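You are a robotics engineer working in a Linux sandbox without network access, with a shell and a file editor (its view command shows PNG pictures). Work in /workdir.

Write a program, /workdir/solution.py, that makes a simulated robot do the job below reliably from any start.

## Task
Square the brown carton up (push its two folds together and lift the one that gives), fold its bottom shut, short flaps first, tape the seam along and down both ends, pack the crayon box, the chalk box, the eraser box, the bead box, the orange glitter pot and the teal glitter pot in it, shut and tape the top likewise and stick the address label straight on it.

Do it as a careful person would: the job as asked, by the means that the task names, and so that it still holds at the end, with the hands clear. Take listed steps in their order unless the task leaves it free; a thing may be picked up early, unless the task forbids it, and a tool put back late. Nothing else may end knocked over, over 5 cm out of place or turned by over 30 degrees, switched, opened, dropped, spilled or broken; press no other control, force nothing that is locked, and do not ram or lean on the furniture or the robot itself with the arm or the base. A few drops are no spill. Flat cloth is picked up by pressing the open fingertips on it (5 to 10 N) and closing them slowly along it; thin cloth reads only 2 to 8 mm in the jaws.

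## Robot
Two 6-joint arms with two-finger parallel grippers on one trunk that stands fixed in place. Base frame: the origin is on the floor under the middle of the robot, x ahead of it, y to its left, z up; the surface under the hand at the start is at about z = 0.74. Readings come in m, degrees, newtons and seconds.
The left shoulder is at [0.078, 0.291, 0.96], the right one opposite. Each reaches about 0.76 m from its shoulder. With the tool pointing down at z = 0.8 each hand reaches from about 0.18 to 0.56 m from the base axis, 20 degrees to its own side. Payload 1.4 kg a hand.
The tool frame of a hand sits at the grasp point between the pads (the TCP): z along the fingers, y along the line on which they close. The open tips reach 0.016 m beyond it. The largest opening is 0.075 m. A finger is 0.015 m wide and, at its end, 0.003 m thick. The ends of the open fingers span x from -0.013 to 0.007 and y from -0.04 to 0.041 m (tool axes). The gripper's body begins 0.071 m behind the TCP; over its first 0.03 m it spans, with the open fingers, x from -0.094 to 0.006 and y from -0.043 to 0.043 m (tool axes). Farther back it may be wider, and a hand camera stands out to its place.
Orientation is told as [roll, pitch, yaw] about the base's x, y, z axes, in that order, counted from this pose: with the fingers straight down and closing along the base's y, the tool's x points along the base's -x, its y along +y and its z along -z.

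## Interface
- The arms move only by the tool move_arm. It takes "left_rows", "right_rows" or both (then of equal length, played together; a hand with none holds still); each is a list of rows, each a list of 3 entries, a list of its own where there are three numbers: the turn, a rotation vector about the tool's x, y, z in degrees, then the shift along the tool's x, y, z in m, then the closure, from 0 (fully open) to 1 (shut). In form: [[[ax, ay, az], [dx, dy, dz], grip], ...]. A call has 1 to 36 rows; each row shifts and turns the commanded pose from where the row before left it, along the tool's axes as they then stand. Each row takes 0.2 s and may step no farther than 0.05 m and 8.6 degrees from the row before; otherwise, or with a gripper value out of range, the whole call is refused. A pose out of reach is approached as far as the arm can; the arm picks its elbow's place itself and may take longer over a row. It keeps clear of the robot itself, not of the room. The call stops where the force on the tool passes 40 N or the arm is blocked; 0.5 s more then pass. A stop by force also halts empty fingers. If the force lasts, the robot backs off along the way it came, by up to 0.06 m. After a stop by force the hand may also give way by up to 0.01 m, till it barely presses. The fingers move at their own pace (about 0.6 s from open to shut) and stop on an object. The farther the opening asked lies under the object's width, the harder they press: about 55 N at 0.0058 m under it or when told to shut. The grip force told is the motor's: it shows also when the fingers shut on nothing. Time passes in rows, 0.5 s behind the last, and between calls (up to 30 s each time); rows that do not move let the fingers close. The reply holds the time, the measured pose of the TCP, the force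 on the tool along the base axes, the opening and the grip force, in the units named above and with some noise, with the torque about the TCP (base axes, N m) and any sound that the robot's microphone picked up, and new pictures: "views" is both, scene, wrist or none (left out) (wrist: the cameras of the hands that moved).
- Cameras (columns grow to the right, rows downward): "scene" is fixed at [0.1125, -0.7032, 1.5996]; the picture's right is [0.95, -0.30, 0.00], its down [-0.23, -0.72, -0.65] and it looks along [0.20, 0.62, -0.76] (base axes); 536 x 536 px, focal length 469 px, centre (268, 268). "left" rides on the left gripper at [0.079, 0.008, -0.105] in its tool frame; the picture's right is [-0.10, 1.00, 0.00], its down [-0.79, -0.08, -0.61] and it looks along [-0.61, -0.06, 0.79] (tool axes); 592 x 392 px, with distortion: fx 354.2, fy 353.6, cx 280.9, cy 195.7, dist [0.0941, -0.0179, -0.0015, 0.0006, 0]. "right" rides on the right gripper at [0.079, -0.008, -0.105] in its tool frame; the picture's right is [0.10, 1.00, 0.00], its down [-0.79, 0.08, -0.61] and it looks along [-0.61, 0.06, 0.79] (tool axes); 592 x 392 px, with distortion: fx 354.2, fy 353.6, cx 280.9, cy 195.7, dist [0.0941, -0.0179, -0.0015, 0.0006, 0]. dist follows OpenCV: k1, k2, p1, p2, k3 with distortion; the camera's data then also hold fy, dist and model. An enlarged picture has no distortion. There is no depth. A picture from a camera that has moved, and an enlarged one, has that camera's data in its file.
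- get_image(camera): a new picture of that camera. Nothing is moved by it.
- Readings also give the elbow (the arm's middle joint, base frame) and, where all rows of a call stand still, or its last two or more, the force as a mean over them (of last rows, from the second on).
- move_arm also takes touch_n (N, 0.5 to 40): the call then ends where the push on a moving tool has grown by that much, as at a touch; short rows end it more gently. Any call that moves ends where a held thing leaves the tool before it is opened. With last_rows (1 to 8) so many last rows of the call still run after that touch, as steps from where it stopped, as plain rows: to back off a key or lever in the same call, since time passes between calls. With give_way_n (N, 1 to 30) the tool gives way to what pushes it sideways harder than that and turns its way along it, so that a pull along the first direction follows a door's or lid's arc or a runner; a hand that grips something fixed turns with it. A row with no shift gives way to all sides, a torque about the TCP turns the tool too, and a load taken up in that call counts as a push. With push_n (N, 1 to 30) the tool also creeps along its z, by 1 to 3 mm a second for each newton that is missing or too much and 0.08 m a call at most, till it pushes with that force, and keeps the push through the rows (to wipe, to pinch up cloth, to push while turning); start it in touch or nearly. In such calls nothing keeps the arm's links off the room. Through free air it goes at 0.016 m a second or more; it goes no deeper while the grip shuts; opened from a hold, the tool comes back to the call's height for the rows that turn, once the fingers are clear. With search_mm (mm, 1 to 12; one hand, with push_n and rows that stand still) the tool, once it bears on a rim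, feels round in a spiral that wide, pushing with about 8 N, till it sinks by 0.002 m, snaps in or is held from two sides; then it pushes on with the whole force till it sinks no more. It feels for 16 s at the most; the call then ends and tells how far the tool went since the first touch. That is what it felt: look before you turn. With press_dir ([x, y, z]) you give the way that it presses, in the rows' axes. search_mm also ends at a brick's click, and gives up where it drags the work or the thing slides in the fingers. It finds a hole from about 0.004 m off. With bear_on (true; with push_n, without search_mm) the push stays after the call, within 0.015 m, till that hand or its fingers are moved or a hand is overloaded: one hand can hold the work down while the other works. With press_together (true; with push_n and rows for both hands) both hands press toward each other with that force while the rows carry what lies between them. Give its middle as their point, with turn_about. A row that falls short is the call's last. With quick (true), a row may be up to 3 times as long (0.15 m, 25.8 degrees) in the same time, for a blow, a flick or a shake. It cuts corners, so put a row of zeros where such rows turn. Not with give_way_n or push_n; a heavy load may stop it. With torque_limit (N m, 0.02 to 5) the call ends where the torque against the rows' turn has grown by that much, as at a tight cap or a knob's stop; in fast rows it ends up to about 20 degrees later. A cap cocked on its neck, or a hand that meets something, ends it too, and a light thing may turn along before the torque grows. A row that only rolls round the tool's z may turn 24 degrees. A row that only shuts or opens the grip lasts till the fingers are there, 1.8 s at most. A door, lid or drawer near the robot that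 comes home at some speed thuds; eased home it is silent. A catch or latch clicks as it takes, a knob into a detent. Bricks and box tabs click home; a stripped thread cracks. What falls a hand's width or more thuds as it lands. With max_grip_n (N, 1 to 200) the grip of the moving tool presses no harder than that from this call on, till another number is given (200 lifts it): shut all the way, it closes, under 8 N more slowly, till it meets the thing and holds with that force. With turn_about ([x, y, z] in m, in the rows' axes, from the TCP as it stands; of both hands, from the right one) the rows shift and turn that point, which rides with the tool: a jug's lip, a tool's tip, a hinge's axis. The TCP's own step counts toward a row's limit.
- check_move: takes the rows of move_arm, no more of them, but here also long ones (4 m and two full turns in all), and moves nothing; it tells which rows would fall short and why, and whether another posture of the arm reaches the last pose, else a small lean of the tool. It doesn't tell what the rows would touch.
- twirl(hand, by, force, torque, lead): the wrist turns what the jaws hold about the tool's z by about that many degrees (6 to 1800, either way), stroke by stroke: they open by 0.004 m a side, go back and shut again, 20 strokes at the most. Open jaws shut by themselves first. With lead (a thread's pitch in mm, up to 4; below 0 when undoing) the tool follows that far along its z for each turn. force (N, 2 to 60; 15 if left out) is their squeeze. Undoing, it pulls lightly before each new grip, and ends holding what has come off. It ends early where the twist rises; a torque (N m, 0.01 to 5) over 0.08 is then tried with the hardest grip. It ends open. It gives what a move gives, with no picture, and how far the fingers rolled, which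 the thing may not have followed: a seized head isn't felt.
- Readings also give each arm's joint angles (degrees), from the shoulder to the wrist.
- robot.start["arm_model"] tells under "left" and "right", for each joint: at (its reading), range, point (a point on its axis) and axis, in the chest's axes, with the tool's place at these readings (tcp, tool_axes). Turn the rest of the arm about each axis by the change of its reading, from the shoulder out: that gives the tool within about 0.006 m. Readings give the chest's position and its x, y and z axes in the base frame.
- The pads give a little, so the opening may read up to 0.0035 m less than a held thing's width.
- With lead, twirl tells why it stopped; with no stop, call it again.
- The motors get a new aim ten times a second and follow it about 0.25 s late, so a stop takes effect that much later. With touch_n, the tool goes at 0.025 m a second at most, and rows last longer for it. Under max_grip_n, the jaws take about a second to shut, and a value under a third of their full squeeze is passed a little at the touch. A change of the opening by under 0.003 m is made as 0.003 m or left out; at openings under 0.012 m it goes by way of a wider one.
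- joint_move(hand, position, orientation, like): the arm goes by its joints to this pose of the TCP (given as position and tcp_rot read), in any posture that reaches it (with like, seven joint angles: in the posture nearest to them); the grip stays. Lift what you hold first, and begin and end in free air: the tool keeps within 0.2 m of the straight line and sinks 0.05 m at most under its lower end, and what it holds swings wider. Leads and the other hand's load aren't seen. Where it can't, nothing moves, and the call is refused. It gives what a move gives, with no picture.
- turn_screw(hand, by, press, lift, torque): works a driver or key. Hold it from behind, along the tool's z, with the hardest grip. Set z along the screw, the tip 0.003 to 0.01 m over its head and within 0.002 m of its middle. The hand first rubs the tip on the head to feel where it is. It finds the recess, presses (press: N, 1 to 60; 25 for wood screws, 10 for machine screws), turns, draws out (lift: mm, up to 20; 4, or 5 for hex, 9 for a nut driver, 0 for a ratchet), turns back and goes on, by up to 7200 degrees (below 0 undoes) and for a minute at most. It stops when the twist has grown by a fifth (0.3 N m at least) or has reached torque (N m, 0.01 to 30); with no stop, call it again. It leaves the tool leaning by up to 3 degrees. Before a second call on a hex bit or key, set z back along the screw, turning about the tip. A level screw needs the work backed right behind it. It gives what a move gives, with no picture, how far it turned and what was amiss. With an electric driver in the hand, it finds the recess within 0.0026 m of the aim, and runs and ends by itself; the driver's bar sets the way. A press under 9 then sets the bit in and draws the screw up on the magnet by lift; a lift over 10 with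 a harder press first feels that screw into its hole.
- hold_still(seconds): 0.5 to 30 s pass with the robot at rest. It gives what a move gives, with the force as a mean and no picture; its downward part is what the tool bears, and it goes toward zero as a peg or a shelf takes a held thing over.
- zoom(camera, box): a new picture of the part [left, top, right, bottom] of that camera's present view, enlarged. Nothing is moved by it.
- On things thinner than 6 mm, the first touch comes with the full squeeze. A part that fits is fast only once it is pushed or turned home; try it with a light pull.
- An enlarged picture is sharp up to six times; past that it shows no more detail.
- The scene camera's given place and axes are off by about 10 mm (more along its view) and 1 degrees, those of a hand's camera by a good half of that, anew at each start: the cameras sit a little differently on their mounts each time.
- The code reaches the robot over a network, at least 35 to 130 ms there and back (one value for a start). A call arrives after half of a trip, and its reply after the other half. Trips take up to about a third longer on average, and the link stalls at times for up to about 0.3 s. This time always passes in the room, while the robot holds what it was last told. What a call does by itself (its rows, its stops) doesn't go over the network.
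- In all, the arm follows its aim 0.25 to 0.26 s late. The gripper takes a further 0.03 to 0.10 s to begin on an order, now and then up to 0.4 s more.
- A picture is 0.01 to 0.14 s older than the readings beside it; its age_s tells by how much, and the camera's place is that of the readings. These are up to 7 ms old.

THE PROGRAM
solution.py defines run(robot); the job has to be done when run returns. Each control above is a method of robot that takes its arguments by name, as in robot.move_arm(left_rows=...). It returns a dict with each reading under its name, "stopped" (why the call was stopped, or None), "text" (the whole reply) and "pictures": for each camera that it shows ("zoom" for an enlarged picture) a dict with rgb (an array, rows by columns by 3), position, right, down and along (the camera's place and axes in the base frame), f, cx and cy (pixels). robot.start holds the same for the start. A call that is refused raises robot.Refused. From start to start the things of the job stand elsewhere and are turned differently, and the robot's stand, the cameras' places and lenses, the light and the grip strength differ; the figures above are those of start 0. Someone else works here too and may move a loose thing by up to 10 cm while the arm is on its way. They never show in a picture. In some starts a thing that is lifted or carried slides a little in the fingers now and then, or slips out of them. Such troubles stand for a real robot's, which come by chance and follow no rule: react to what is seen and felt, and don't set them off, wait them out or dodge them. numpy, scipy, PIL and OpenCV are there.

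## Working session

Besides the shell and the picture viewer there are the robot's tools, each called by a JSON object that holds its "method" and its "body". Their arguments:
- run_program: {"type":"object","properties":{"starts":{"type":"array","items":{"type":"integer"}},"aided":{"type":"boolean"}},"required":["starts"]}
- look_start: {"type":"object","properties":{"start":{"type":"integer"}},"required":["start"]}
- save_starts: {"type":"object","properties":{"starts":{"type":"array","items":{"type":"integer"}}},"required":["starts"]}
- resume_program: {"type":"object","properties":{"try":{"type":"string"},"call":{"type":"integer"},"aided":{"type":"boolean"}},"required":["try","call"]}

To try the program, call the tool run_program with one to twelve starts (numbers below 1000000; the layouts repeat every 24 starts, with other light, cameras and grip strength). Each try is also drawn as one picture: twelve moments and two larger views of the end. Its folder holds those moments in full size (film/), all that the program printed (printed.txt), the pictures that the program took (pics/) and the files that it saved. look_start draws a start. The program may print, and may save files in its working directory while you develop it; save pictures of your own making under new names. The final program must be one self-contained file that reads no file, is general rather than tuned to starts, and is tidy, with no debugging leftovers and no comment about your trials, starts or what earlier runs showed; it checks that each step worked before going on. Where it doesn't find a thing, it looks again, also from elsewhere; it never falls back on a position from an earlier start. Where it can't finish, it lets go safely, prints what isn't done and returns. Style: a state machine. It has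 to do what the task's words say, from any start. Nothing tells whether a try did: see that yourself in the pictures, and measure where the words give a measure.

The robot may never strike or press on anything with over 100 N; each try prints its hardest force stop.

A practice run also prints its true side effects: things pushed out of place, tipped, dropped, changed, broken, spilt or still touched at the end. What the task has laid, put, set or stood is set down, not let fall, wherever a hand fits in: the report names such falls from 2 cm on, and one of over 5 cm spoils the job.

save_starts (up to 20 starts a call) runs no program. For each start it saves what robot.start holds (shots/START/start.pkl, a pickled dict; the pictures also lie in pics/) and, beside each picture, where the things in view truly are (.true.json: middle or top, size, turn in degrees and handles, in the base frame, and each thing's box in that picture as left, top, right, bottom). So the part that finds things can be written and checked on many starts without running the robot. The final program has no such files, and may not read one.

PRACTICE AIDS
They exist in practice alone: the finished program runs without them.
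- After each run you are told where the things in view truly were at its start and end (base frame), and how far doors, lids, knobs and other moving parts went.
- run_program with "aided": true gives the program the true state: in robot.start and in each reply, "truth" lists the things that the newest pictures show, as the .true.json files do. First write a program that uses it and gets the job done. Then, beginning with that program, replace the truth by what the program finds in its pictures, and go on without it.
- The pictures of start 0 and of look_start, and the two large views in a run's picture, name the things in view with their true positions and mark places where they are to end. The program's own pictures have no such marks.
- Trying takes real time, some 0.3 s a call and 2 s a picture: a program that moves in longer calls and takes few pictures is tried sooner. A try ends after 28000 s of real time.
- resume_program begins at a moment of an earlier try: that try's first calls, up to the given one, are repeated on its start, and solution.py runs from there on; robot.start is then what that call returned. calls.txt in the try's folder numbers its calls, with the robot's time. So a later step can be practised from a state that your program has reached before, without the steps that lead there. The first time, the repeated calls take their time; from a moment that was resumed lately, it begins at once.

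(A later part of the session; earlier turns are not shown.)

```bash
cd /workdir && cat src/a_head.py src/b_arm.py src/d_body.py
```

```text
"""Erect, tape, pack, close and label a carton with two soft arms.

The job is a state machine (class Job). The arms first calibrate themselves on the flat carton.
Lengths are in metres, angles in degrees, places in the robot's base frame.
"""
import re
from collections import namedtuple

import cv2
import numpy as np
from scipy import ndimage
from scipy.optimize import least_squares
from scipy.spatial.transform import Rotation

X, Y, Z = np.eye(3)
HANDS = ("left", "right")
SIDE = {"left": 1.0, "right": -1.0}
TABLE = 0.74


class Trouble(Exception):
    """A step did not work and could not be put right."""


# ---------------------------------------------------------------- geometry

def vec(*numbers):
    return np.array(numbers, float)


def norm(v):
    return float(np.linalg.norm(v))


def unit(v):
    return np.asarray(v, float) / (np.linalg.norm(v, axis=-1, keepdims=True) + 1e-12)


def dot(a, b):
    return (a * b).sum(-1)


def sin(degrees):
    return np.sin(np.radians(degrees))


def cos(degrees):
    return np.cos(np.radians(degrees))


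def angle_of(x, y):
    return np.degrees(np.arctan2(y, x))


def heading(v):
    return float(angle_of(v[0], v[1]))


def wrap(angle, period=360.0):
    return (angle + period / 2) % period - period / 2


def rot(axis, degrees):
    x, y, z = unit(axis)
    cross = np.array([[0, -z, y], [z, 0, -x], [-y, x, 0]])
    return np.eye(3) + sin(degrees) * cross + (1 - cos(degrees)) * cross @ cross


def rotvec(R):
    return np.degrees(Rotation.from_matrix(R).as_rotvec())


def from_rotvec(v):
    return rot(v, norm(v))


def axes(z, x=None, y=None):
    """Right-handed axes from the z axis and a hint for one of the others."""
    z = unit(z)
    y = unit(np.cross(z, x)) if x is not None else unit(np.asarray(y, float) - np.dot(y, z) * z)
    return np.column_stack([np.cross(y, z), y, z])


class Pose(namedtuple("Pose", "p R")):
    """A place and a turn. `a @ b` chains poses, `a @ points` maps points out of the frame."""

    def __matmul__(self, other):
        if isinstance(other, Pose):
            return Pose(self.p + self.R @ other.p, self.R @ other.R)
        return self.p + np.asarray(other, float) @ self.R.T

    def inverse(self):
        return Pose(-self.R.T @ self.p, self.R.T)

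    def local(self, points):
        return (np.asarray(points, float) - self.p) @ self.R

    def shifted(self, by):
        return Pose(self.p + by, self.R)

    def turned(self, R, about):
        return Pose(about + R @ (self.p - about), R @ self.R)

    def toward(self, other, part):
        turn = from_rotvec(part * rotvec(self.R.T @ other.R))
        return Pose(self.p + part * (other.p - self.p), self.R @ turn)

    @property
    def yaw(self):
        return heading(self.R[:, 0])


def stack(poses):
    return Pose(np.array([pose.p for pose in poses]), np.array([pose.R for pose in poses]))


def level(x, y, z, yaw):
    return Pose(vec(x, y, z), rot(Z, yaw))


Block = namedtuple("Block", "pose half")


def block(frame, low, high):
    """The box between two corners of a frame."""
    low, high = np.asarray(low, float), np.asarray(high, float)
    return Block(Pose(frame @ ((low + high) / 2), frame.R), np.abs(high - low) / 2)


def distance_to(box, points):
    beyond = np.abs(box.pose.local(points)) - box.half
    return np.linalg.norm(np.maximum(beyond, 0), axis=-1) + np.minimum(beyond.max(-1), 0)


BASE = level(0, 0, 0, 0)


# ---------------------------------------------------------------- the arms

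DOWN = np.diag([-1.0, 1.0, -1.0])
TIP = vec(-0.003, 0, 0.016)
WIDEST = 0.075
LIMITS = vec((-148, 173), (-88, 118), (2, 175), (-88, 88), (2, 178), (-118, 118))
FRICTION = vec(0.25, 1.05, 0.9, 1.05, 0.95, 0.9)
WIND_UP = 0.075
STIFFNESS = np.radians(vec(80, 80, 80, 10, 10, 10))

# An arm's errors: joint zeros, shift and tilt of its foot, sag of four joints under their load,
# shift and tilt of its camera. The usual values, and how far they may lie from them.
USUAL_ERRORS = vec(0, 0, .3, 1.2, .8, 0, .006, 0, 0, 0, -.8, 0, .06, .04, .45, .9, 0, 0, 0, 0, 0, 0)
ERROR_SPREAD = vec(.3, .8, .6, 1.5, 1.5, 6, .006, .005, .005, .5, .6, .3, .06, .08, .2, .4,
                   .005, .005, .005, .45, .45, .45)

# Balls that cover the hand, in the tool's axes: x, y, z, radius.
FINGER_BALLS = vec((-.003, .002, .008, .008), (-.008, .006, -.012, .014), (-.02, .012, -.04, .023),
                   (-.02, .014, -.065, .025), (-.07, .012, -.065, .022))
TIP_BALLS = [9, 14]
PALM_BALLS = vec(*[(x, y, -.088, .026) for x in (-.016, -.072) for y in (-.026, .026)],
                 (-.044, 0, -.125, .036), (.025, 0, -.115, .012), (.052, 0, -.11, .012),
                 (.079, 0, -.112, .021))


def chain(hand, q):
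    """Tool places, tool axes, points along the links and joint loads for rows of joint angles."""
    s = SIDE[hand]
    q = np.atleast_2d(q)[:, :, None]
    out = cos(q[:, 0]) * X - s * sin(q[:, 0]) * Y
    across = np.cross(Z, out)

    def pitched(angle):
        return cos(angle) * out - sin(angle) * Z, sin(angle) * out + cos(angle) * Z

    shoulder = vec(.06, .3 * s, .96) + .02 * out
    elbow = shoulder + .264 * pitched(q[:, 1])[1]
    ahead, above = pitched(q[:, 1] + q[:, 2] - 90)
    wrist = elbow + .245 * ahead + .06 * above
    link, up = pitched(q[:, 1] + q[:, 2] + q[:, 3] - 90)
    knuckle = wrist + .074 * link
    swing, roll = s * (q[:, 4] - 90), -s * q[:, 5]
    z = cos(swing) * link + sin(swing) * across
    side = cos(swing) * across - sin(swing) * link
    x = sin(roll) * side - cos(roll) * up
    p = knuckle + .1663 * z + .044 * x
    masses = [(1, 1.47, (shoulder + elbow) / 2), (2, .98, (elbow + wrist) / 2),
              (3, .47, .3 * wrist + .7 * knuckle), (4, 1.0, knuckle + .052 * z)]
    joints = [(1, shoulder, across), (2, elbow, across), (3, wrist, across), (4, knuckle, s * up)]
    loads = [sum((np.cross(middle - at, -9.81 * mass * Z) * axis).sum(1)
                 for link_number, mass, middle in masses if link_number >= number)
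             for number, at, axis in joints]
    links = [shoulder, elbow, elbow + .06 * above, wrist, knuckle, knuckle + .055 * up]
    return p, np.stack([x, np.cross(z, x), z], -1), np.stack(links, 1), np.stack(loads, 1)


def joint_angles(hand, pose):
    """The joint angles (elbow up) of one or many tool poses; beyond reach the elbow leaves its range."""
    s = SIDE[hand]
    x, z = pose.R[..., 0], pose.R[..., 2]
    knuckle = pose.p - .1663 * z - .044 * x - vec(.06, .3 * s, .96)
    out = unit(knuckle * vec(1, 1, 0))
    across = np.cross(Z, out)
    link = unit(z - dot(z, across)[..., None] * across)
    wrist = knuckle - .074 * link - .02 * out
    upper, fore = .264, np.hypot(.245, .06)
    span = (dot(wrist, wrist) - upper ** 2 - fore ** 2) / (2 * upper * fore)
    bend = np.degrees(np.arccos(np.clip(span, -1, 1)))
    q2 = angle_of(wrist[..., 2], dot(wrist, out)) - angle_of(upper + fore * cos(bend), fore * sin(bend))
    q3 = bend + angle_of(.245, .06) - 100 * np.maximum(span - 1, 0)
    q4 = wrap(angle_of(dot(link, out), -link[..., 2]) - q2 - q3 + 90)
    q5 = 90 + s * angle_of(dot(z, link), dot(z, across))
    under = np.cross(across, link)
    q6 = -s * angle_of(dot(under, x), dot(np.cross(under, x), z))
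    return np.stack([-s * angle_of(out[..., 0], out[..., 1]), q2, q3, q4, q5, q6], -1)


def levers(hand, q, point):
    """Joint torques (rows) for a newton along each base axis (columns) at a point of the tool."""
    p, R, _, _ = chain(hand, q + .01 * np.vstack([np.zeros(6), np.eye(6)]))
    places = p + R @ point
    return (places[1:] - places[0]) / np.radians(.01)


def room_in_joints(q):
    """Degrees left to the nearest joint stop, to a straight elbow or to a locked wrist."""
    q = np.asarray(q)
    stops = np.minimum(q - LIMITS[:, 0], LIMITS[:, 1] - q).min(-1)
    return np.minimum(stops, np.minimum(q[..., 2] - 24, 78 - np.abs(q[..., 4] - 90)))


def foot_error(hand, errors):
    foot, tilt = vec(.06, .3 * SIDE[hand], .919), from_rotvec(errors[9:12])
    return Pose(foot - tilt @ foot + errors[6:9], tilt)


def joint_errors(hand, q, errors):
    return errors[:6] + np.pad(errors[12:16] * chain(hand, q)[3], ((0, 0), (1, 1)))


def true_chain(hand, q, errors):
    """Where the tool and the links really are at these motor angles."""
    p, R, links, _ = chain(hand, q + joint_errors(hand, q, errors))
    foot = foot_error(hand, errors)
    return foot @ p, foot.R @ R, foot @ links


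def read_pose(reply, hand):
    turn = Rotation.from_euler("xyz", reply[hand + "_tcp_rot"], degrees=True).as_matrix()
    return Pose(np.array(reply[hand + "_position"], float), turn @ DOWN)


def pointing(toward, tilt, roll=0.0):
    """Tool axes: straight down, then tilted so that the fingers point toward a heading, then rolled."""
    return rot(Z, toward) @ rot(Y, -tilt) @ DOWN @ rot(Z, roll)


def tip_at(point, R):
    """The tool pose that puts the middle between the fingertips at a point."""
    return Pose(np.asarray(point, float) - R @ TIP, R)


def drawn_back(pose, distance):
    return pose.shifted(-distance * pose.R[:, 2])


def closure(width):
    return float(np.clip(1 - width / WIDEST, 0, 1))


class Arm:
    """One arm: its calibration, its last readings and what it was last told."""

    def __init__(self, hand, reply):
        self.hand = hand
        self.errors = USUAL_ERRORS.copy()
        self.sent = read_pose(reply, hand)
        self.q = self.aim = joint_angles(hand, self.sent)
        self.lead = self.bias = np.zeros(6)
        self.force, self.presses_at = np.zeros(3), TIP
        self.weight, self.weight_at = 0.0, TIP
        self.width = reply[hand + "_gripper_width"]
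        self.grip = closure(self.width)
        self.load = np.zeros((0, 4))
        picture = reply["pictures"][hand]
        self.mount = self.sent.inverse() @ Camera(picture).pose

    def read(self, reply):
        self.q = joint_angles(self.hand, read_pose(reply, self.hand))
        self.width = reply[self.hand + "_gripper_width"]

    def pose_at(self, q):
        p, R, _ = true_chain(self.hand, q, self.errors)
        return Pose(p[0], R[0])

    @property
    def strain(self):
        """How far each motor is behind its command."""
        return self.aim + self.lead + self.bias - self.q

    def bias_for(self, q, force):
        """How far beyond these angles the soft motors must be sent to bear the load and press."""
        if not self.weight and not force.any():
            return np.zeros(6)
        return (levers(self.hand, q, self.presses_at) @ force
                + levers(self.hand, q, self.weight_at)[:, 2] * self.weight) / STIFFNESS

    @property
    def felt(self):
        """The force with which the hand presses, reckoned from the motors' strain."""
        per_newton = levers(self.hand, self.q, self.presses_at) / STIFFNESS[:, None]
        strain = self.strain - self.bias_for(self.q, np.zeros(3))
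        return np.linalg.lstsq(per_newton / FRICTION[:, None], strain / FRICTION, rcond=None)[0]

    @property
    def pose(self):
        return self.pose_at(self.q - WIND_UP * self.strain)

    @property
    def aimed(self):
        return self.pose_at(self.aim)

    @property
    def tip(self):
        return self.pose @ TIP

    def angles(self, pose):
        """The motor angles that really bring the tool to a pose, or to each of a stack of poses."""
        foot = foot_error(self.hand, self.errors).inverse()
        q = joint_angles(self.hand, Pose(foot @ pose.p, foot.R @ pose.R))
        return q - joint_errors(self.hand, q.reshape(-1, 6), self.errors).reshape(q.shape)

    def room(self, *poses):
        return float(room_in_joints(self.angles(stack(poses))).min())

    def balls(self, q, width=None):
        """Middles (rows by balls by 3) and radii of balls that cover the arm and its load."""
        p, R, links = true_chain(self.hand, q, self.errors)
        finger = FINGER_BALLS + vec(0, (self.width if width is None else width) / 2, 0, 0)
        tool = np.vstack([finger, finger * vec(1, -1, 1, 1), PALM_BALLS, self.load])
        spots = [(0, 1, .5, .05), (0, 1, .8, .05), (1, 2, .3, .06), (2, 3, .25, .04), (2, 3, .5, .04),
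                 (2, 3, .75, .04), (2, 3, 1, .045), (3, 4, 1, .038), (4, 5, 1, .04)]
        along = np.stack([links[:, a] + part * (links[:, b] - links[:, a]) for a, b, part, _ in spots], 1)
        middles = np.concatenate([along, p[:, None] + np.einsum("nij,kj->nki", R, tool[:, :3])], 1)
        return middles, np.r_[[spot[3] for spot in spots], tool[:, 3]]


# ---------------------------------------------------------------- moving and looking

STAND = block(BASE, (-.16, -.44, .5), (.16, .44, .935))
MAST = block(BASE, (-.16, -.05, .8), (-.03, .05, 1.7))
CLUTTER = block(BASE, (.15, -1, .5), (1.2, 1, .80))
PARK = {hand: Pose(vec(.24, .56 * SIDE[hand], .95), rot(Z, 40 * SIDE[hand]) @ DOWN) for hand in HANDS}
ELBOW_ROOM = .025
ATTITUDES = np.array([pointing(toward, tilt, roll) for toward in range(-120, 121, 20) for tilt in (12, 24, 36, 48, 60)
                      for roll in range(-180, 180, 30)])


class Body:
    """Both arms and the cameras, worked in true coordinates."""

    def __init__(self, robot):
        self.robot = robot
        self.arms = {hand: Arm(hand, robot.start) for hand in HANDS}
        self.left, self.right = self.arms["left"], self.arms["right"]
        self.scene = Camera(robot.start["pictures"]["scene"])
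        self.scene.rgb = self.scene.rgb[:, :, :1]
        self.scene_error = BASE
        self.gains = {name: np.ones(3) for name in HANDS + ("scene",)}
        self.obstacles = {"card": block(BASE, (.64, -.4, .7), (1.2, .4, 1.08))}
        self.random = np.random.default_rng(1)
        self.interrupted = None

    def read(self, reply):
        for arm in self.arms.values():
            arm.read(reply)
        return reply

    def other(self, hand):
        return self.right if hand == "left" else self.left

    def play(self, paths, **options):
        """Run rows of (motor angles, grip, force) for one or both hands; tell whether all of them ran.

        Each joint is told a little more than wanted, to make up for its friction."""
        count = max(len(path) for path in paths.values())
        commands = {hand: [] for hand in paths}
        for hand, path in paths.items():
            arm = self.arms[hand]
            aim, lead = arm.aim, arm.lead
            for q, grip, force in list(path) + [path[-1]] * (count - len(path)):
                pushed = np.clip(lead + 4 * (q - aim), np.minimum(lead, -FRICTION), np.maximum(lead, FRICTION))
                aim, lead, bias = q, pushed, arm.bias_for(q, force)
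                p, R, _, _ = chain(hand, np.clip(aim + lead + bias, LIMITS[:, 0] + .5, LIMITS[:, 1] - .5))
                commands[hand].append((Pose(p[0], R[0]), grip, aim, lead, bias, force))
        steps, origins = {hand: [] for hand in paths}, []
        for k in range(count):
            spans = {hand: (commands[hand][k - 1][0] if k else self.arms[hand].sent, commands[hand][k][0])
                     for hand in paths}
            parts = int(max(max(norm(b.p - a.p) / .0495, norm(rotvec(a.R.T @ b.R)) / 8.5)
                            for a, b in spans.values())) + 1
            origins += [k] * parts
            for hand, (a, b) in spans.items():
                steps[hand] += [(a.toward(b, (n + 1) / parts),) + commands[hand][k][1:] for n in range(parts)]
        for first in range(0, len(origins), 36):
            if self.send({hand: rows[first:first + 36] for hand, rows in steps.items()}, options):
                continue
            emptied = re.search(r"row (\d+).*the held thing left", self.interrupted)
            if not emptied:
                return False
            done = origins[min(first + int(emptied.group(1)), len(origins)) - 1]
            return self.play({hand: path[min(done, len(path) - 1):] for hand, path in paths.items()}, **options)
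        return True

    def send(self, steps, options):
        arguments = dict(options)
        for hand, rows in steps.items():
            arm = self.arms[hand]
            arguments[hand + "_rows"] = []
            for pose, arm.grip, arm.aim, arm.lead, arm.bias, arm.force in rows:
                step = arm.sent.inverse() @ pose
                arguments[hand + "_rows"].append([rotvec(step.R).tolist(), step.p.tolist(), float(arm.grip)])
                arm.sent = pose
        reply = self.read(self.robot.move_arm(**arguments))
        self.interrupted = reply["stopped"] or ("out of reach" if "out of reach" in reply["text"] else None)
        if self.interrupted:
            for hand in steps:
                arm = self.arms[hand]
                arm.sent, arm.aim, arm.force = read_pose(reply, hand), arm.q, np.zeros(3)
                arm.lead = arm.bias = np.zeros(6)
        return not self.interrupted

    def move(self, left=None, right=None, speed=.15, spin=35, **options):
        """Take the hands through poses in straight lines, in step with each other.

        An entry is a pose, a grip, a force to press with, or a tuple of these."""
        ways = {hand: way if isinstance(way, list) else [way]
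                for hand, way in (("left", left), ("right", right)) if way is not None}
        paths = {hand: [] for hand in ways}
        now = {hand: [self.arms[hand].aimed, self.arms[hand].grip, self.arms[hand].force] for hand in ways}
        for k in range(max(len(way) for way in ways.values())):
            goals = {hand: list(now[hand]) for hand in ways}
            for hand, way in ways.items():
                entry = way[min(k, len(way) - 1)]
                for part in entry if type(entry) is tuple else [entry]:
                    goals[hand][0 if isinstance(part, Pose) else 1 + np.ndim(part)] = part
            rows = int(max(max(norm(goals[hand][0].p - now[hand][0].p) / speed,
                               norm(rotvec(now[hand][0].R.T @ goals[hand][0].R)) / spin,
                               norm(goals[hand][2] - now[hand][2]) / 12)
                           for hand in ways) * 5 - 1e-3) + 1
            for hand, (goal, grip, force) in goals.items():
                start, _, before = now[hand]
                paths[hand] += [(self.arms[hand].angles(start.toward(goal, part)), grip,
                                 before + part * (force - before)) for part in np.arange(1, rows + 1) / rows]
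            now = goals
        for hand, path in paths.items():
            if room_in_joints([row[0] for row in path]).min() < min(-3, room_in_joints(self.arms[hand].aim) - 1):
                raise Trouble(f"the {hand} arm cannot reach")
        return self.play(paths, **options)

    def settle(self, *hands, within=.0015, tries=3):
        """In free air, work off what friction and load have left of the way."""
        for _ in range(tries):
            paths = {}
            for arm in (self.arms[hand] for hand in hands):
                pose, aimed = arm.pose, arm.aimed
                if norm(pose.p - aimed.p) + .002 * norm(rotvec(pose.R.T @ aimed.R)) > within + .001:
                    short = arm.aim - arm.q + WIND_UP * arm.strain
                    way = np.sign(short)
                    enough = np.maximum(way * arm.lead + np.abs(short), np.minimum(
                        .85 * FRICTION, way * arm.strain + 1.7 * FRICTION))
                    arm.lead = np.where(np.abs(short) > .12, way * np.minimum(enough, 4 + arm.weight), arm.lead)
                    paths[arm.hand] = [(arm.aim, arm.grip, arm.force)] * 2
            if not paths or not self.play(paths):
                return

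    def wait(self, seconds):
        self.read(self.robot.hold_still(seconds=seconds))

    def clearance(self, hand, q, obstacles, partner=None, width=None, touched=()):
        """For each row of motor angles, the least distance of the arm and its load from things.

        Only the fingertips may meet what is `touched`; `partner` is the other arm's motor angles."""
        middles, radii = self.arms[hand].balls(q, width)
        gaps = [(distance_to(box, middles) - radii).min(1) for box in obstacles]
        gaps += [np.delete(distance_to(box, middles) - radii, TIP_BALLS, 1).min(1) + .004 for box in touched]
        gaps += [(distance_to(box, middles[:, 4:]) - radii[4:]).min(1) for box in (STAND, MAST)]
        own = np.linalg.norm(middles[:, 9:, None] - middles[:, None, :3], axis=-1)
        gaps.append((own - radii[9:, None] - radii[:3]).min((1, 2)) - .04)
        if partner is not None:
            theirs, their_radii = self.other(hand).balls(partner)
            apart = np.linalg.norm(middles[:, :, None] - theirs[0], axis=-1)
            gaps.append((apart - radii[:, None] - their_radii).min((1, 2)) - ELBOW_ROOM)
        return np.min(gaps, 0)

    def ease(self, hand, poses, obstacles=(), **more):
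        """For a stack of poses: the room at each, in degrees or millimetres, whichever is less."""
        q = self.arms[hand].angles(poses)
        room = room_in_joints(q)
        hopeful = room > -5
        if hopeful.any():
            room[hopeful] = np.minimum(room[hopeful], 1000 * self.clearance(hand, q[hopeful], obstacles, **more) + 5)
        return room

    def easiest(self, hand, ways, obstacles=(), **more):
        """For ways of equally many poses: the least room on each."""
        poses = stack([pose for way in ways for pose in way])
        return self.ease(hand, poses, obstacles, **more).reshape(len(ways), -1).min(1)

    def orient(self, hand, steps, partner=None, width=0.0):
        """Tool poses that lead the fingertips through steps (point, obstacles, touched things) with
        the most room and the least turning. Returns them with the least room on the way."""
        quaternions = Rotation.from_matrix(ATTITUDES).as_quat()
        turning = (np.degrees(2 * np.arccos(np.minimum(np.abs(quaternions @ quaternions.T), 1))) / 8) ** 2
        total, rooms, before = None, [], []
        for k, (point, obstacles, touched) in enumerate(steps):
            rooms.append(self.ease(hand, tip_at(point, ATTITUDES), obstacles, width=width, touched=touched,
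                                   partner=None if partner is None else partner[k]))
            through = np.zeros((1, len(ATTITUDES))) if total is None else total[:, None] + turning
            before.append(through.argmin(0))
            total = through.min(0) + np.maximum(14 - rooms[-1], 0) ** 2
        chosen = [int(total.argmin())]
        for links in before[:0:-1]:
            chosen.insert(0, int(links[chosen[0]]))
        return ([tip_at(step[0], ATTITUDES[k]) for step, k in zip(steps, chosen)],
                min(room[k] for room, k in zip(rooms, chosen)))

    def orient_both(self, steps):
        """The same for both hands at once, each keeping out of the other's way."""
        plans = []
        for order in (HANDS, HANDS[::-1]):
            ways, rooms, partner = {}, {}, None
            for hand in order + order[:1]:
                ways[hand], rooms[hand] = self.orient(hand, steps[hand], partner)
                partner = self.arms[hand].angles(stack(ways[hand]))
            plans.append((ways, min(rooms.values())))
        return max(plans, key=lambda plan: plan[1])

    def route(self, hand, goal):
        """Joint angles of a free way to the goal's angles: straight, or by one or two stops."""
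        start = self.arms[hand].aim
        obstacles = [CLUTTER, *self.obstacles.values()]
        partner = self.other(hand).q
        at_ends = self.clearance(hand, np.array([start, goal]), obstacles, partner) - .004
        room = min(3.0, *room_in_joints([start, goal]))

        def shortfall(stops):
            q = np.vstack([np.linspace(a, b, int(np.abs(b - a).max() / 3) + 2) for a, b in zip(stops, stops[1:])])
            from_ends = np.abs(q[:, None] - np.array([start, goal])).max(-1)
            wanted = np.minimum(.025, (at_ends + .001 * from_ends).min(1))
            return max((wanted - self.clearance(hand, q, obstacles, partner)).max(),
                       .01 * (room - room_in_joints(q).min()))

        ways = [[start, goal]]
        for k in range(400):
            spread = vec(20, 22, 22, 25, 18, 10) * (.3 + k / 200)
            parts = [self.random.uniform(.15, .85)] if k % 2 else [.15, .85]
            lifted = spread * (self.random.normal(size=6) - vec(0, .7, .2, .3, 0, 0))
            ways.append([start] + [start + part * (goal - start) + lifted
                                   + .4 * spread * self.random.normal(size=6) for part in parts] + [goal])
        ways.sort(key=lambda stops: sum(norm((b - a) * vec(2, 2, 2, 1, 1, .5)) for a, b in zip(stops, stops[1:])))
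        least = []
        for stops in ways:
            least.append(shortfall(stops))
            if least[-1] <= 0:
                return stops
        if min(least) > .02:
            raise Trouble(f"no free way for the {hand} arm")
        return ways[int(np.argmin(least))]

    def travel(self, hand, pose, grip=None, pace=1.0, **options):
        """Go to a pose through free air, round whatever is in the way."""
        arm = self.arms[hand]
        goal = arm.angles(pose)
        if room_in_joints(goal) < -3:
            raise Trouble(f"the {hand} arm cannot reach")
        stops = self.route(hand, goal)
        path = []
        for a, b in zip(stops, stops[1:]):
            p, R, _, _ = chain(hand, np.linspace(a, b, 13))
            shift = np.linalg.norm(np.diff(p, axis=0), axis=1).max()
            turn = max(norm(rotvec(u.T @ v)) for u, v in zip(R, R[1:]))
            rows = int(12 * max(shift / .042, turn / 7.5, np.abs(b - a).max() / 12 / 11) / pace) + 1
            path += [(q, arm.grip if grip is None else grip, np.zeros(3)) for q in np.linspace(a, b, rows + 1)[1:]]
        return self.play({hand: path}, **options)

    def approach(self, hand, pose, grip=None, back=.05):
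        """Travel to where a straight run along the fingers leads to the pose."""
        for _ in range(3):
            if self.travel(hand, drawn_back(pose, back), grip):
                return self.settle(hand)
        raise Trouble(f"the {hand} arm is held up: {self.interrupted}")

    def park(self, *hands):
        for hand in hands:
            if norm(self.arms[hand].aimed.p - PARK[hand].p) > .03:
                self.travel(hand, PARK[hand])

    def eye(self, hand):
        """The true pose of a hand's camera in the tool's axes."""
        arm = self.arms[hand]
        return Pose(arm.mount.p + arm.errors[16:19], from_rotvec(arm.errors[19:22]) @ arm.mount.R)

    def look(self, name, around=None, size=.25):
        """A picture, enlarged round a point if one is given, in the table's usual colours."""
        if around is None:
            picture = self.robot.get_image(camera=name)["pictures"][name]
        else:
            seen = self.scene.placed(self.scene_error @ self.scene.pose)
            rows, columns = seen.rgb.shape[:2]
            half = min(seen.f[0] * size / norm(around - seen.pose.p), rows / 2 - 1)
            u, v = np.clip(seen.project(around), half, vec(columns, rows) - half - 1)
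            box = [int(u - half), int(v - half), int(u + half), int(v + half)]
            picture = self.robot.zoom(camera=name, box=box)["pictures"]["zoom"]
        camera = Camera(picture)
        gains = colour_gains(camera.rgb)
        if gains is not None:
            self.gains[name] = gains
        camera.rgb = camera.rgb * self.gains[name].astype(np.float32)
        if name == "scene":
            return camera.placed(self.scene_error @ camera.pose)
        return camera.placed(self.arms[name].pose @ self.eye(name))

    def viewpoint(self, hand, target, distance, R, rise=.15):
        """The tool pose with these axes whose camera has the target over the fingertips."""
        eye = self.eye(hand)
        return Pose(target - R @ (eye @ (distance * unit(vec(0, -rise, 1)))), R)
```

```bash
cd /workdir && cat src/f_carton.py src/h_job.py dev/devlib.py dev/flaps.py && tail -12 dev/e36.py && cat dev/b.sh dev/l.sh
```

```text
# ---------------------------------------------------------------- the opened carton

LONG, SHORT, FLAP, SKIN = .2135, .1535, .075, .0018
NEAR, FAR, RIGHT, LEFT = range(4)
HINGE_HEIGHT = (.0425, .0425, .0465, .0465)
HALF_WIDTH = (SHORT / 2, SHORT / 2, LONG / 2, LONG / 2)
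SLIT = .0035


class Carton(namedtuple("Carton", "pose corner upper lower")):
    """The carton about its middle: x along the long walls, z toward the flaps being worked on.

    `corner` is the angle between its walls. `upper` and `lower` hold the angles of the flaps at the
    two ends (0 open, 90 shut), named as they stand for taping: the short ones NEAR and FAR, then
    the long ones RIGHT and LEFT."""

    def hinge(self, side, end=1):
        """A flap's hinge: x points into the carton, z along the open flap."""
        across = SHORT / 2 * vec(cos(self.corner), sin(self.corner), 0)
        place, yaw = [(-LONG / 2 * X, self.corner - 90), (LONG / 2 * X, self.corner + 90),
                      (-across, 90), (across, -90)][side]
        turn = rot(Z, yaw) if end > 0 else rot(Z, yaw) @ rot(X, 180)
        return self.pose @ Pose(place + end * HINGE_HEIGHT[side] * Z, turn)

    def flap_frame(self, side, end=1, angle=None):
        angle = (self.upper if end > 0 else self.lower)[side] if angle is None else angle
        return self.hinge(side, end) @ Pose(np.zeros(3), rot(Y, angle))

    def flap(self, side, end=1, angle=None):
        half = HALF_WIDTH[side] - SLIT
        return block(self.flap_frame(side, end, angle), (-SKIN, -half, 0), (SKIN, half, FLAP))

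    def wall(self, side):
        half = HALF_WIDTH[side]
        return block(self.hinge(side), (-SKIN, -half, -2 * HINGE_HEIGHT[side]), (SKIN, half, 0))

    @property
    def walls(self):
        return [self.wall(side) for side in range(4)]

    @property
    def panels(self):
        return self.walls + [self.flap(side, end) for end in (1, -1) for side in range(4)]

    @property
    def hull(self):
        """The smallest box along its own axes that holds it."""
        points = self.pose.local(np.vstack([corners_of(panel) for panel in self.panels]))
        return block(self.pose, points.min(0), points.max(0))

    def on_flap(self, side, angle, radius=.055, along=0.0):
        """Where a fingertip is when it bears on the outside of an upper flap."""
        return self.flap_frame(side, 1, angle) @ vec(-.004, along, radius)

    def folded(self, sides, angle):
        return self._replace(upper=tuple(angle if side in sides else was for side, was in enumerate(self.upper)))


OPEN, SHUT = (0.0,) * 4, (90.0,) * 4
CORNERS = vec(*[(x, y, z) for x in (-1, 1) for y in (-1, 1) for z in (-1, 1)])


def corners_of(box):
    return box.pose @ (CORNERS * box.half)


def standing(x, y, yaw, corner=90.0, upper=OPEN, lower=OPEN):
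    """The carton standing on its lower flaps, open or shut."""
    height = HINGE_HEIGHT[LEFT] + (FLAP if lower == OPEN else SKIN)
    return Carton(level(x, y, TABLE + height, yaw), corner, upper, lower)


def fold_steps(carton, sides, angles, radius=.055):
    """For two opposite flaps, the steps of the fingertips that fold them, starting clear of them."""
    steps = {side: [] for side in sides}
    for k, angle in enumerate([angles[0]] + list(angles)):
        bent = carton.folded(sides, angle)
        others = [bent.flap(side) for side in range(4) if side not in sides and bent.upper[side] < 60]
        for side in sides:
            point = bent.on_flap(side, angle, radius) - (k == 0) * .025 * bent.flap_frame(side).R[:, 0]
            steps[side].append((point, others, [bent.flap(side), bent.wall(side)]))
    return steps

# ---------------------------------------------------------------- the job

class Job:
    """The state machine. Each state does one step, checks it and names the next state."""

    def __init__(self, robot):
        self.body = Body(robot)
        self.flat = None

    def find_carton(self):
        body = self.body
        body.move(left=0.0, right=0.0)
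        body.park("left", "right")
        for name in ("scene", "left", "right"):
            if name != "scene":
                R = rot(Z, -25 * SIDE[name]) @ rot(Y, 10) @ DOWN
                body.travel(name, body.viewpoint(name, vec(.45, .05, TABLE), .42, R))
            camera = body.look(name)
            if name != "scene":
                body.park(name)
            flat = spot_flat(camera)
            if flat is not None:
                self.flat = facing_of_flat(body.look(name, flat.p) if name == "scene" else camera, flat)
            if self.flat is not None:
                return "calibrate"
        raise Trouble("the flat carton is not to be seen")

    def calibrate(self):
        body = self.body
        sightings = {}
        for hand, arm in body.arms.items():
            sightings[hand] = []
            for pose in calibration_poses(body, hand, self.flat, 11):
                body.travel(hand, pose)
                body.wait(.5)
                camera = body.look(hand)
                edges = aligned_on_flat(camera, self.flat)
                if edges is not None:
                    sightings[hand].append(Sighting(arm.q - WIND_UP * arm.strain, camera, edges))
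            body.park(hand)
        camera = body.look("scene", self.flat.p)
        edges = aligned_on_flat(camera, self.flat)
        scene = [] if edges is None else [Sighting(None, camera, edges)]
        self.flat, misfits = calibrate(body, self.flat, sightings, scene)
        log("calibrated", {h: len(s) for h, s in sightings.items()}, np.round(misfits, 1), self.flat.p, self.flat.yaw)
        return None

# ======== development harness
import base64, pickle, time, traceback, zlib, inspect
np.set_printoptions(precision=3, suppress=True, linewidth=220)
LOG = open('log.txt', 'w')
def log(*a):
    print(*a, file=LOG, flush=True)
RESUME = None
class Spy:
    def __init__(self, robot, calls=0):
        self._r = robot; self.start = robot.start; self.Refused = robot.Refused; self.calls = calls; self.truth = {}; self.clock = robot.start.get('clock', 0); self.job = None; self.verbose = False; self.last = robot.start
        self.note(robot.start)
    def note(self, r):
        self.clock = r.get('clock', self.clock)
        for t in r.get('truth') or []:
            self.truth[t['name']] = dict(t, call=self.calls)
        if 'left_position' in r: self.last = r
    def __getattr__(self, name):
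        f = getattr(self._r, name)
        def call(**k):
            r = f(**k); self.calls += 1; self.note(r)
            extra = [l for l in r['text'].split('\n') if name not in ('zoom', 'get_image') and not l.startswith(('left_', 'right_', 'chest', 'clock', 'left joints allow', 'right joints allow', 'truth'))]
            if r['stopped'] or extra: log('  #%d t%.0f %s !!' % (self.calls, self.clock, name), r['stopped'] or '', ' ; '.join(extra)[:300])
            return r
        return call
SPY = None
def arms(tag='', hands=HANDS):
    b = SPY.job.body
    log('#%d t%.0f %s' % (SPY.calls, SPY.clock, tag), ' | '.join('%s %s e%s r%s f%s w%.0f' % (h[0], ints(1000 * b.arms[h].tip), ints(1000 * (b.arms[h].tip - b.arms[h].aimed @ TIP)), ints(rotvec(b.arms[h].pose.R @ b.arms[h].aimed.R.T)), ints(b.arms[h].felt), 1000*b.arms[h].width) for h in hands))
def ints(v):
    return '(' + ','.join('%d' % round(x) for x in v) + ')'
def carton_truth(tag=''):
    s = ''; T = SPY.truth
    for n, t in sorted(T.items(), key=lambda kv: kv[0].split()[::-1]):
        if n.startswith('brown carton') and 'now' in t and t['call'] == SPY.calls:
            w = n.split()[2:]; s += ' %s%s:%.0f' % (dict(back='K', front='F', left='L', right='R')[w[0]], w[1][0], t['now'])
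    b = T.get('brown carton inside', {}); c = T.get('brown carton', {})
    log('   #%d %s' % (SPY.calls, tag), s, 'in', ints(1000 * vec(*b['top'])), b.get('yaw'), ('F %s tilt %s' % (ints(1000 * vec(*c['centre'])), c.get('tilt')) if c.get('call') == SPY.calls else ''))
def snap(tag='', at=None, size=.25, cam='scene'):
    c = SPY.job.body.look(cam, at, size) if at is not None else SPY.job.body.look(cam)
    carton_truth(tag); keep(c, tag); return c
def keep(c, tag=''):
    cv2.imwrite('s%04d_%s.jpg' % (SPY.calls, str(tag).replace(' ', '_')), np.clip(c.rgb, 0, 255).astype(np.uint8)[..., ::-1], [1, 92])
def plain(o):
    return o
def checkpoint(state):
    job = SPY.job; r = job.body.robot; job.body.robot = None
    def pack(o):
        if isinstance(o, tuple) and hasattr(o, '_fields'): return ('__nt__', type(o).__name__, [pack(v) for v in o])
        if isinstance(o, dict): return {k: pack(v) for k, v in o.items()}
        if isinstance(o, list): return [pack(v) for v in o]
        if isinstance(o, tuple): return ('__t__', [pack(v) for v in o])
        if hasattr(o, '__dict__') and type(o).__name__ in globals(): return ('__o__', type(o).__name__, pack(o.__dict__))
        return o
    scene_rgb = job.body.scene.rgb; job.body.scene.rgb = np.zeros(scene_rgb.shape, np.uint8)
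    open('ck_%04d_%s.pkl' % (SPY.calls, state), 'wb').write(zlib.compress(pickle.dumps((SPY.calls, state, pack(job), SPY.truth))))
    job.body.robot = r
    log('== %s #%d t%.0f wall %.0f' % (state, SPY.calls, SPY.clock, time.time() - T0))
def unpack_state(o):
    if isinstance(o, dict): return {k: unpack_state(v) for k, v in o.items()}
    if isinstance(o, list): return [unpack_state(v) for v in o]
    if isinstance(o, tuple):
        if o[0] == '__nt__': return globals()[o[1]](*unpack_state(o[2]))
        if o[0] == '__t__': return tuple(unpack_state(o[1]))
        x = object.__new__(globals()[o[1]]); x.__dict__.update(unpack_state(o[2])); return x
    return o
def begin(robot):
    global SPY, T0
    T0 = time.time()
    if RESUME:
        calls, state, packed, truth = pickle.loads(zlib.decompress(base64.b64decode(RESUME)))
        SPY = Spy(robot, calls); job = unpack_state(packed); job.body.robot = SPY; SPY.truth = {**truth, **SPY.truth}
        job.body.left, job.body.right = job.body.arms['left'], job.body.arms['right']
        for a in job.body.arms.values():
            for k, v in dict(bias=np.zeros(6), force=np.zeros(3), presses_at=TIP, weight=0., weight_at=TIP).items(): a.__dict__.setdefault(k, v)
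        if 'left_position' in robot.start: job.body.read(robot.start)
    else:
        SPY = Spy(robot); job = Job(SPY); state = 'find_carton'
    SPY.job = job
    return job, state
def drive(job, state, until=()):
    while state and state not in until:
        checkpoint(state)
        state = getattr(job, state)()
    return state
def run(robot):
    job, state = begin(robot)
    try:
        experiment(job, job.body, state)
    except Exception:
        log(traceback.format_exc()); print('failed:', traceback.format_exc()[-120:])
    log('end #%d t%.0f wall %.0f' % (SPY.calls, SPY.clock, time.time() - T0))
def now(part):
    return SPY.truth['brown carton ' + part]['now']
def fresh(name):
    t = SPY.truth.get(name); return t is not None and t['call'] == SPY.calls
def tube_truth(guess, theta=None):
    """Fit the tube's centre frame (x A->C, y to top flaps, z front->back) to the truth of the newest picture."""
    L, S = .2135, .1535
    T = {n[13:]: t for n, t in SPY.truth.items() if n.startswith('brown carton') and t['call'] == SPY.calls and 'centre' in t}
    ths = [t['now'] if n.split()[0] != 'back' else 180 - t['now'] for n, t in T.items() if n.endswith('wall')]
    th = ths[0] if ths else theta
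    d = vec(cos(th), 0, sin(th)); n_ = vec(sin(th), 0, -cos(th))
    walls = {'front': (-S / 2 * d, Z, .0465), 'back': (S / 2 * d, -Z, .0465), 'left': (-L / 2 * X, n_, .0425), 'right': (L / 2 * X, -n_, .0425)}
    a, b, flaps = [], [], {}
    for n, t in T.items():
        w = n.split() or ['front', 'wall']; c, inw, h = walls[w[0]]
        if w[1] != 'wall':
            s = 1 if w[1] == 'top' else -1; f = t['now']; flaps[w[0][0].upper().replace('B', 'K') + w[1][0]] = f
            c = c + s * Y * (h + .0375 * cos(f)) + inw * .0375 * sin(f)
        a.append(c); b.append(t['centre'])
    a, b = np.array(a), np.array(b)
    at = lambda x: Pose(guess.p + x[:3], from_rotvec(x[3:]) @ guess.R)
    fit = least_squares(lambda x: np.r_[(at(x) @ a - b).ravel(), 1e-6 * x[3:]], np.zeros(6))
    P = at(fit.x); log('    tube', ints(1000 * P.p), 'yaw %.0f axis %s th %.0f n%d res %.1f' % (P.yaw, ints(100 * P.R[:, 1]), th, len(a), 1000 * np.abs(fit.fun).max()))
    return P, th, flaps
def true_carton(guess, tag='', size=.25):
    """snapshot + Carton (z toward the bottom flaps) from the truth"""
    snap(tag, guess.pose.p + .03 * Z, size)
    T, th, f = tube_truth(guess.pose @ Pose(np.zeros(3), rot(X, -90)), guess.corner)
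    up = tuple(f.get(k + 'b', a) for k, a in zip('LRFK', guess.upper)); lo = tuple(f.get(k + 't', a) for k, a in zip('LRFK', guess.lower))
    return Carton(T @ Pose(np.zeros(3), rot(X, 90)), th, up, lo)
def upright(C): return C._replace(pose=level(*C.pose.p, C.pose.yaw))
FREE = np.zeros(3)
def over(C, x, y, h):
    return C.pose @ vec(x, y, HINGE_HEIGHT[NEAR] + h)
def mark(body, C):
    body.obstacles = {k: v for k, v in body.obstacles.items() if not k.startswith('c') or k == 'card'}
    body.obstacles.update({'carton%d' % k: b for k, b in enumerate(C.panels)})
def fold_shorts(body, C):
    angles = (0, 15, 30, 45, 60, 75, 90, 105, 115); hands = dict(zip(HANDS, (NEAR, FAR)))
    st = fold_steps(C, (NEAR, FAR), angles); mark(body, C)
    ways, room = body.orient_both({h: st[s] for h, s in hands.items()}); log('room', room)
    for h in HANDS: body.approach(h, ways[h][0], 1, .03)
    body.move(ways['left'][0], ways['right'][0])
    body.move(*[[(P, 2.7 * min(a / 30, 1) * C.flap_frame(s, 1, a).R[:, 0]) for P, a in zip(ways[h][1:], angles)] for h, s in hands.items()], speed=.06)
    arms('shorts')
    body.move(*[[(P, FREE) for P in ways[h][-2:3:-1]] + [drawn_back(ways[h][3], .06)] for h in HANDS], speed=.12)
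def straddle(C, roll, az, y, h, tilt, w, x=.07):
    R = pointing(C.pose.yaw + 90 + az, tilt, roll); n = R[:, 1] * np.sign(R[:, 1] @ C.pose.R[:, 1])
    return tip_at(over(C, x, y, h) + n * w / 2, R)
def fold_longs(body, C, dbg=lambda t: None):
    mark(body, C); U = C.pose.R[:, 1]
    keys = [(.058, .09, 40, .075), (.058, -.008, 40, .075), (.073, -.008, 43, .06), (.073, -.008, 47, .016)]
    half = C.folded([LEFT], 45); shut = C.folded([LEFT], 90)
    up = [C.flap(LEFT), C.flap(RIGHT)]; wall = [C.wall(NEAR)]; hf = [half.flap(LEFT)]
    steps = [(over(C, -.068, -.005, .075), up, wall), (over(C, -.068, -.005, -.008), up, wall), (over(C, -.068, -.005, -.008), up[1:] + hf, wall),
             (over(C, -.08, -.012, .085), up[1:] + hf, wall), (over(C, -.08, .03, .085), up[1:], hf), (over(C, -.08, .03, .052), up[1:], hf), (over(C, -.08, .03, .002), up[1:], wall)]
    best = None
    for roll in (90, -90):
        W = [straddle(C, roll, 0, *k) for k in keys]; W.append(drawn_back(W[-1], .11)); q = body.right.angles(stack(W))
        L, room = body.orient('left', steps, q[[4, 1, 3, 3, 3, 3, 4]]); rr = room_in_joints(q); log(roll, ints(rr), 'left', round(room))
        if best is None or min(rr.min(), room) > best[0]: best = (min(rr.min(), room), W, L)
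    _, W, L = best
    body.approach('left', L[0], 1, .02); body.move(left=[L[0], (L[1], -2.5 * Z)], speed=.07)
    body.approach('right', W[0], 0, .03); body.move(right=[W[0], (W[1], -2.5 * Z)], speed=.07); dbg('both')
    body.move(L[2], [(W[2], closure(.06))], speed=.04); dbg('wall')
    body.move(right=[(W[2].toward(W[3], k), closure(.06 + k * (.016 - .06)), -3.5 * Z) for k in np.linspace(.2, 1, 5)] + [W[3]]); dbg('pinched')
    body.move(left=[(L[3], FREE), L[4]], speed=.1); body.move(left=(L[5], -3.5 * Z), speed=.05); dbg('taken')
    body.move(right=[(closure(.024), FREE), W[4]], speed=.1); dbg('out')
    body.move(left=[(L[6], -6 * Z), -10 * Z], speed=.06); dbg('left shut')
    angles = (0, 15, 30, 45, 60, 75, 92); mark(body, shut)
    st = [(shut.on_flap(RIGHT, a, .058 - .006 * a / 90, .035) - (k == 0) * .025 * U, [], [shut.flap(RIGHT, 1, a), shut.wall(RIGHT)]) for k, a in enumerate((0,) + angles)]
    R, room = body.orient('right', st, [body.left.q] * len(st)); log('right', round(room))
    body.approach('right', R[0], 1, .03)
    body.move(right=[R[0]] + [(P, 4 * min(a / 40, 1) * C.flap_frame(RIGHT, 1, a).R[:, 0]) for P, a in zip(R[1:], angles)], speed=.06); dbg('right shut')
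    body.move([(L[5], FREE), L[4], drawn_back(L[4], .04)], [(R[5], FREE), R[3], drawn_back(R[3], .06)], speed=.12)
def flap_grip(C, side, u, skew, flip):
    F = C.flap_frame(side); return F @ Pose(vec(0, u, .055), axes(vec(0, sin(skew), -cos(skew)), y=flip * X))
def shift_carton(body, C, goal):
    mark(body, C); T = goal @ C.pose.inverse(); best = None
    for h in HANDS:
        opts = [(s, u, k, f) for s in range(4) if abs(C.upper[s]) < 20 for u in (-.03, 0, .03) for k in range(-50, 51, 10) for f in (1, -1)]
        G = [flap_grip(C, *o) for o in opts]
        e = body.easiest(h, [[drawn_back(P, .07), P, (T @ P).shifted(.012 * Z), drawn_back(T @ P, .07)] for P in G])
        k = (np.minimum(e, 12) - [.05 * abs(o[2]) + 30 * abs(o[1]) for o in opts]).argmax(); log(h, opts[k], round(e[k]))
        if best is None or e[k] > best[0]: best = (e[k], h, G[k])
    _, h, P = best; Q = T @ P
    body.approach(h, P, closure(.04), .07); body.move(**{h: [P, 1, 1, 1, 1]}, speed=.1)
    body.move(**{h: [P.shifted(.015 * Z), Q.shifted(.015 * Z), Q.shifted(-.003 * Z)] + [closure(.04)] * 3 + [drawn_back(Q, .07)]}, speed=.1)
    return h
def prefold(body, C, lean=56):
    S = C._replace(corner=90.0); S = S._replace(pose=S.pose.shifted(C.hinge(LEFT).p - S.hinge(LEFT).p)); mark(body, C)
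    opts = [(NEAR, u, k, f) for u in (-.045, -.03, -.015, 0, .015, .03, .045) for k in range(-60, 61, 10) for f in (1, -1)]
    ways = [[flap_grip(S.folded([NEAR], a), *o) for a in np.linspace(0, lean, 5)] for o in opts]
    ways = [w + [drawn_back(w[-1], .05)] for w in ways]
    e = np.minimum(body.easiest('right', ways, [S.flap(s) for s in (FAR, LEFT, RIGHT)], width=.02),
                   body.easiest('right', [[drawn_back(flap_grip(C, *o), d) for d in (.07, 0)] for o in opts], [C.flap(s) for s in (FAR, LEFT, RIGHT)], width=.04))
    k = (np.minimum(e, 16) - [.03 * abs(o[2]) + 60 * abs(o[1]) for o in opts]).argmax(); log(opts[k], round(e[k])); W = ways[k]; G = flap_grip(C, *opts[k])
    H = S.hinge(LEFT); q = body.right.angles(stack(W[:5:2]))
    F, room = body.orient('left', [(H @ vec(-d, .03, -.025), [S.flap(LEFT)], [S.wall(LEFT)]) for d in (.03, .009, .009)], q); log('fence', round(room))
    body.approach('right', G, closure(.04), .07); body.move(right=[G, 1, 1, 1, 1], speed=.1)
    body.approach('left', F[0], 1, .03); body.move(left=[F[0], F[1]], speed=.08)
    body.move(right=[W[0]] + [(P, -2 * Z) for P in W[1:5]], speed=.05, spin=20); arms('leaned'); true_carton(S, 'leaned')
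    body.move([F[0], drawn_back(F[0], .05)], [(W[3], FREE), W[2]], speed=.08)
    body.move(right=[closure(.035)] * 3 + [drawn_back(W[2], .06)], speed=.1)
def let_flap_go(body, h):
    P = body.arms[h].aimed; body.move(**{h: [(closure(.04), FREE)] * 3 + [drawn_back(P, .07)]}, speed=.1)
def fold_one(body, h, C, side, force=2.7):
    angles = np.linspace(C.upper[side], 115, 8)
    mark(body, C); st = fold_steps(C, (side,), angles)[side]
    W, room = body.orient(h, st, [body.other(h).q] * len(st)); log(h, 'room', round(room))
    body.approach(h, W[0], 1, .03)
    body.move(**{h: [W[0]] + [(P, force * min((a - angles[0]) / 20, 1) * C.flap_frame(side, 1, a).R[:, 0]) for P, a in zip(W[1:], angles)]}, speed=.06)
    arms('folded'); true_carton(C, 'folded')
    body.move(**{h: [(P, FREE) for P in W[-2:2:-1]] + [drawn_back(W[3], .05)]}, speed=.12)
def brace(body, h, C, side):
    H = C.hinge(side); mark(body, C)
    W, room = body.orient(h, [(H @ vec(-d, 0, -.014), [C.flap(s) for s in range(4)], [C.wall(side)]) for d in (.03, .008)], [body.other(h).q] * 2); log(h, 'brace', round(room))
    body.approach(h, W[0], 1, .03); body.move(**{h: [W[0], W[1], 1.5 * H.R[:, 0]]}, speed=.06); return W
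    body.approach(h, W[0], 1, .03); body.move(**{h: [W[0], W[1], 1.5 * H.R[:, 0]]}, speed=.06); return W
def experiment(job, body, state):
    C=job.C
    def step(tag):
        C=job.C=upright(true_carton(job.C,tag)); mark(body,C); checkpoint(tag); return C
    if state=='put': prefold(body,C); C=step('pre'); state='pre'
    for h,side,was,tag in (('left',NEAR,'pre','near'),('right',FAR,'near','shorts')):
        if state!=was: continue
        o=body.other(h).hand; W=brace(body,o,C,1-side); fold_one(body,h,C,side); body.move(**{o:[(W[0],FREE),drawn_back(W[0],.04)]}); C=step(tag); state=tag
        if C.upper[side]<40: return
    def dbg(t): arms(t); true_carton(C,t)
    body.park('right'); fold_longs(body,C,dbg); step('longs')
#!/bin/bash
# usage: dev/b.sh experiment.py [checkpoint.pkl] ; builds solution.py with the dev harness
cd /workdir; cat src/*.py > tmp/lib.py; cat src/*.py dev/devlib.py "$1" > solution.py
if [ -n "$2" ]; then echo "RESUME = '$(base64 -w0 $2)'" >> solution.py; echo "resume: $2"; fi
python3 -m py_compile solution.py
#!/bin/bash
# show log of newest run and montage of its snapshots: dev/l.sh cols scale [glob...]
cd /workdir; d=$(dev/last.sh); cd $d; echo $d; cut -c1-330 log.txt
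c=${1:-3}; s=${2:-0.7}; shift; shift
if [ $# -gt 0 ]; then f=$(for g in "$@"; do ls s*$g*.jpg; done); else f=$(ls s*.jpg); fi
rm -f /workdir/tmp/m.png; [ -n "$f" ] && python3 /workdir/dev/mont.py /workdir/tmp/m.png $c $s $f
```

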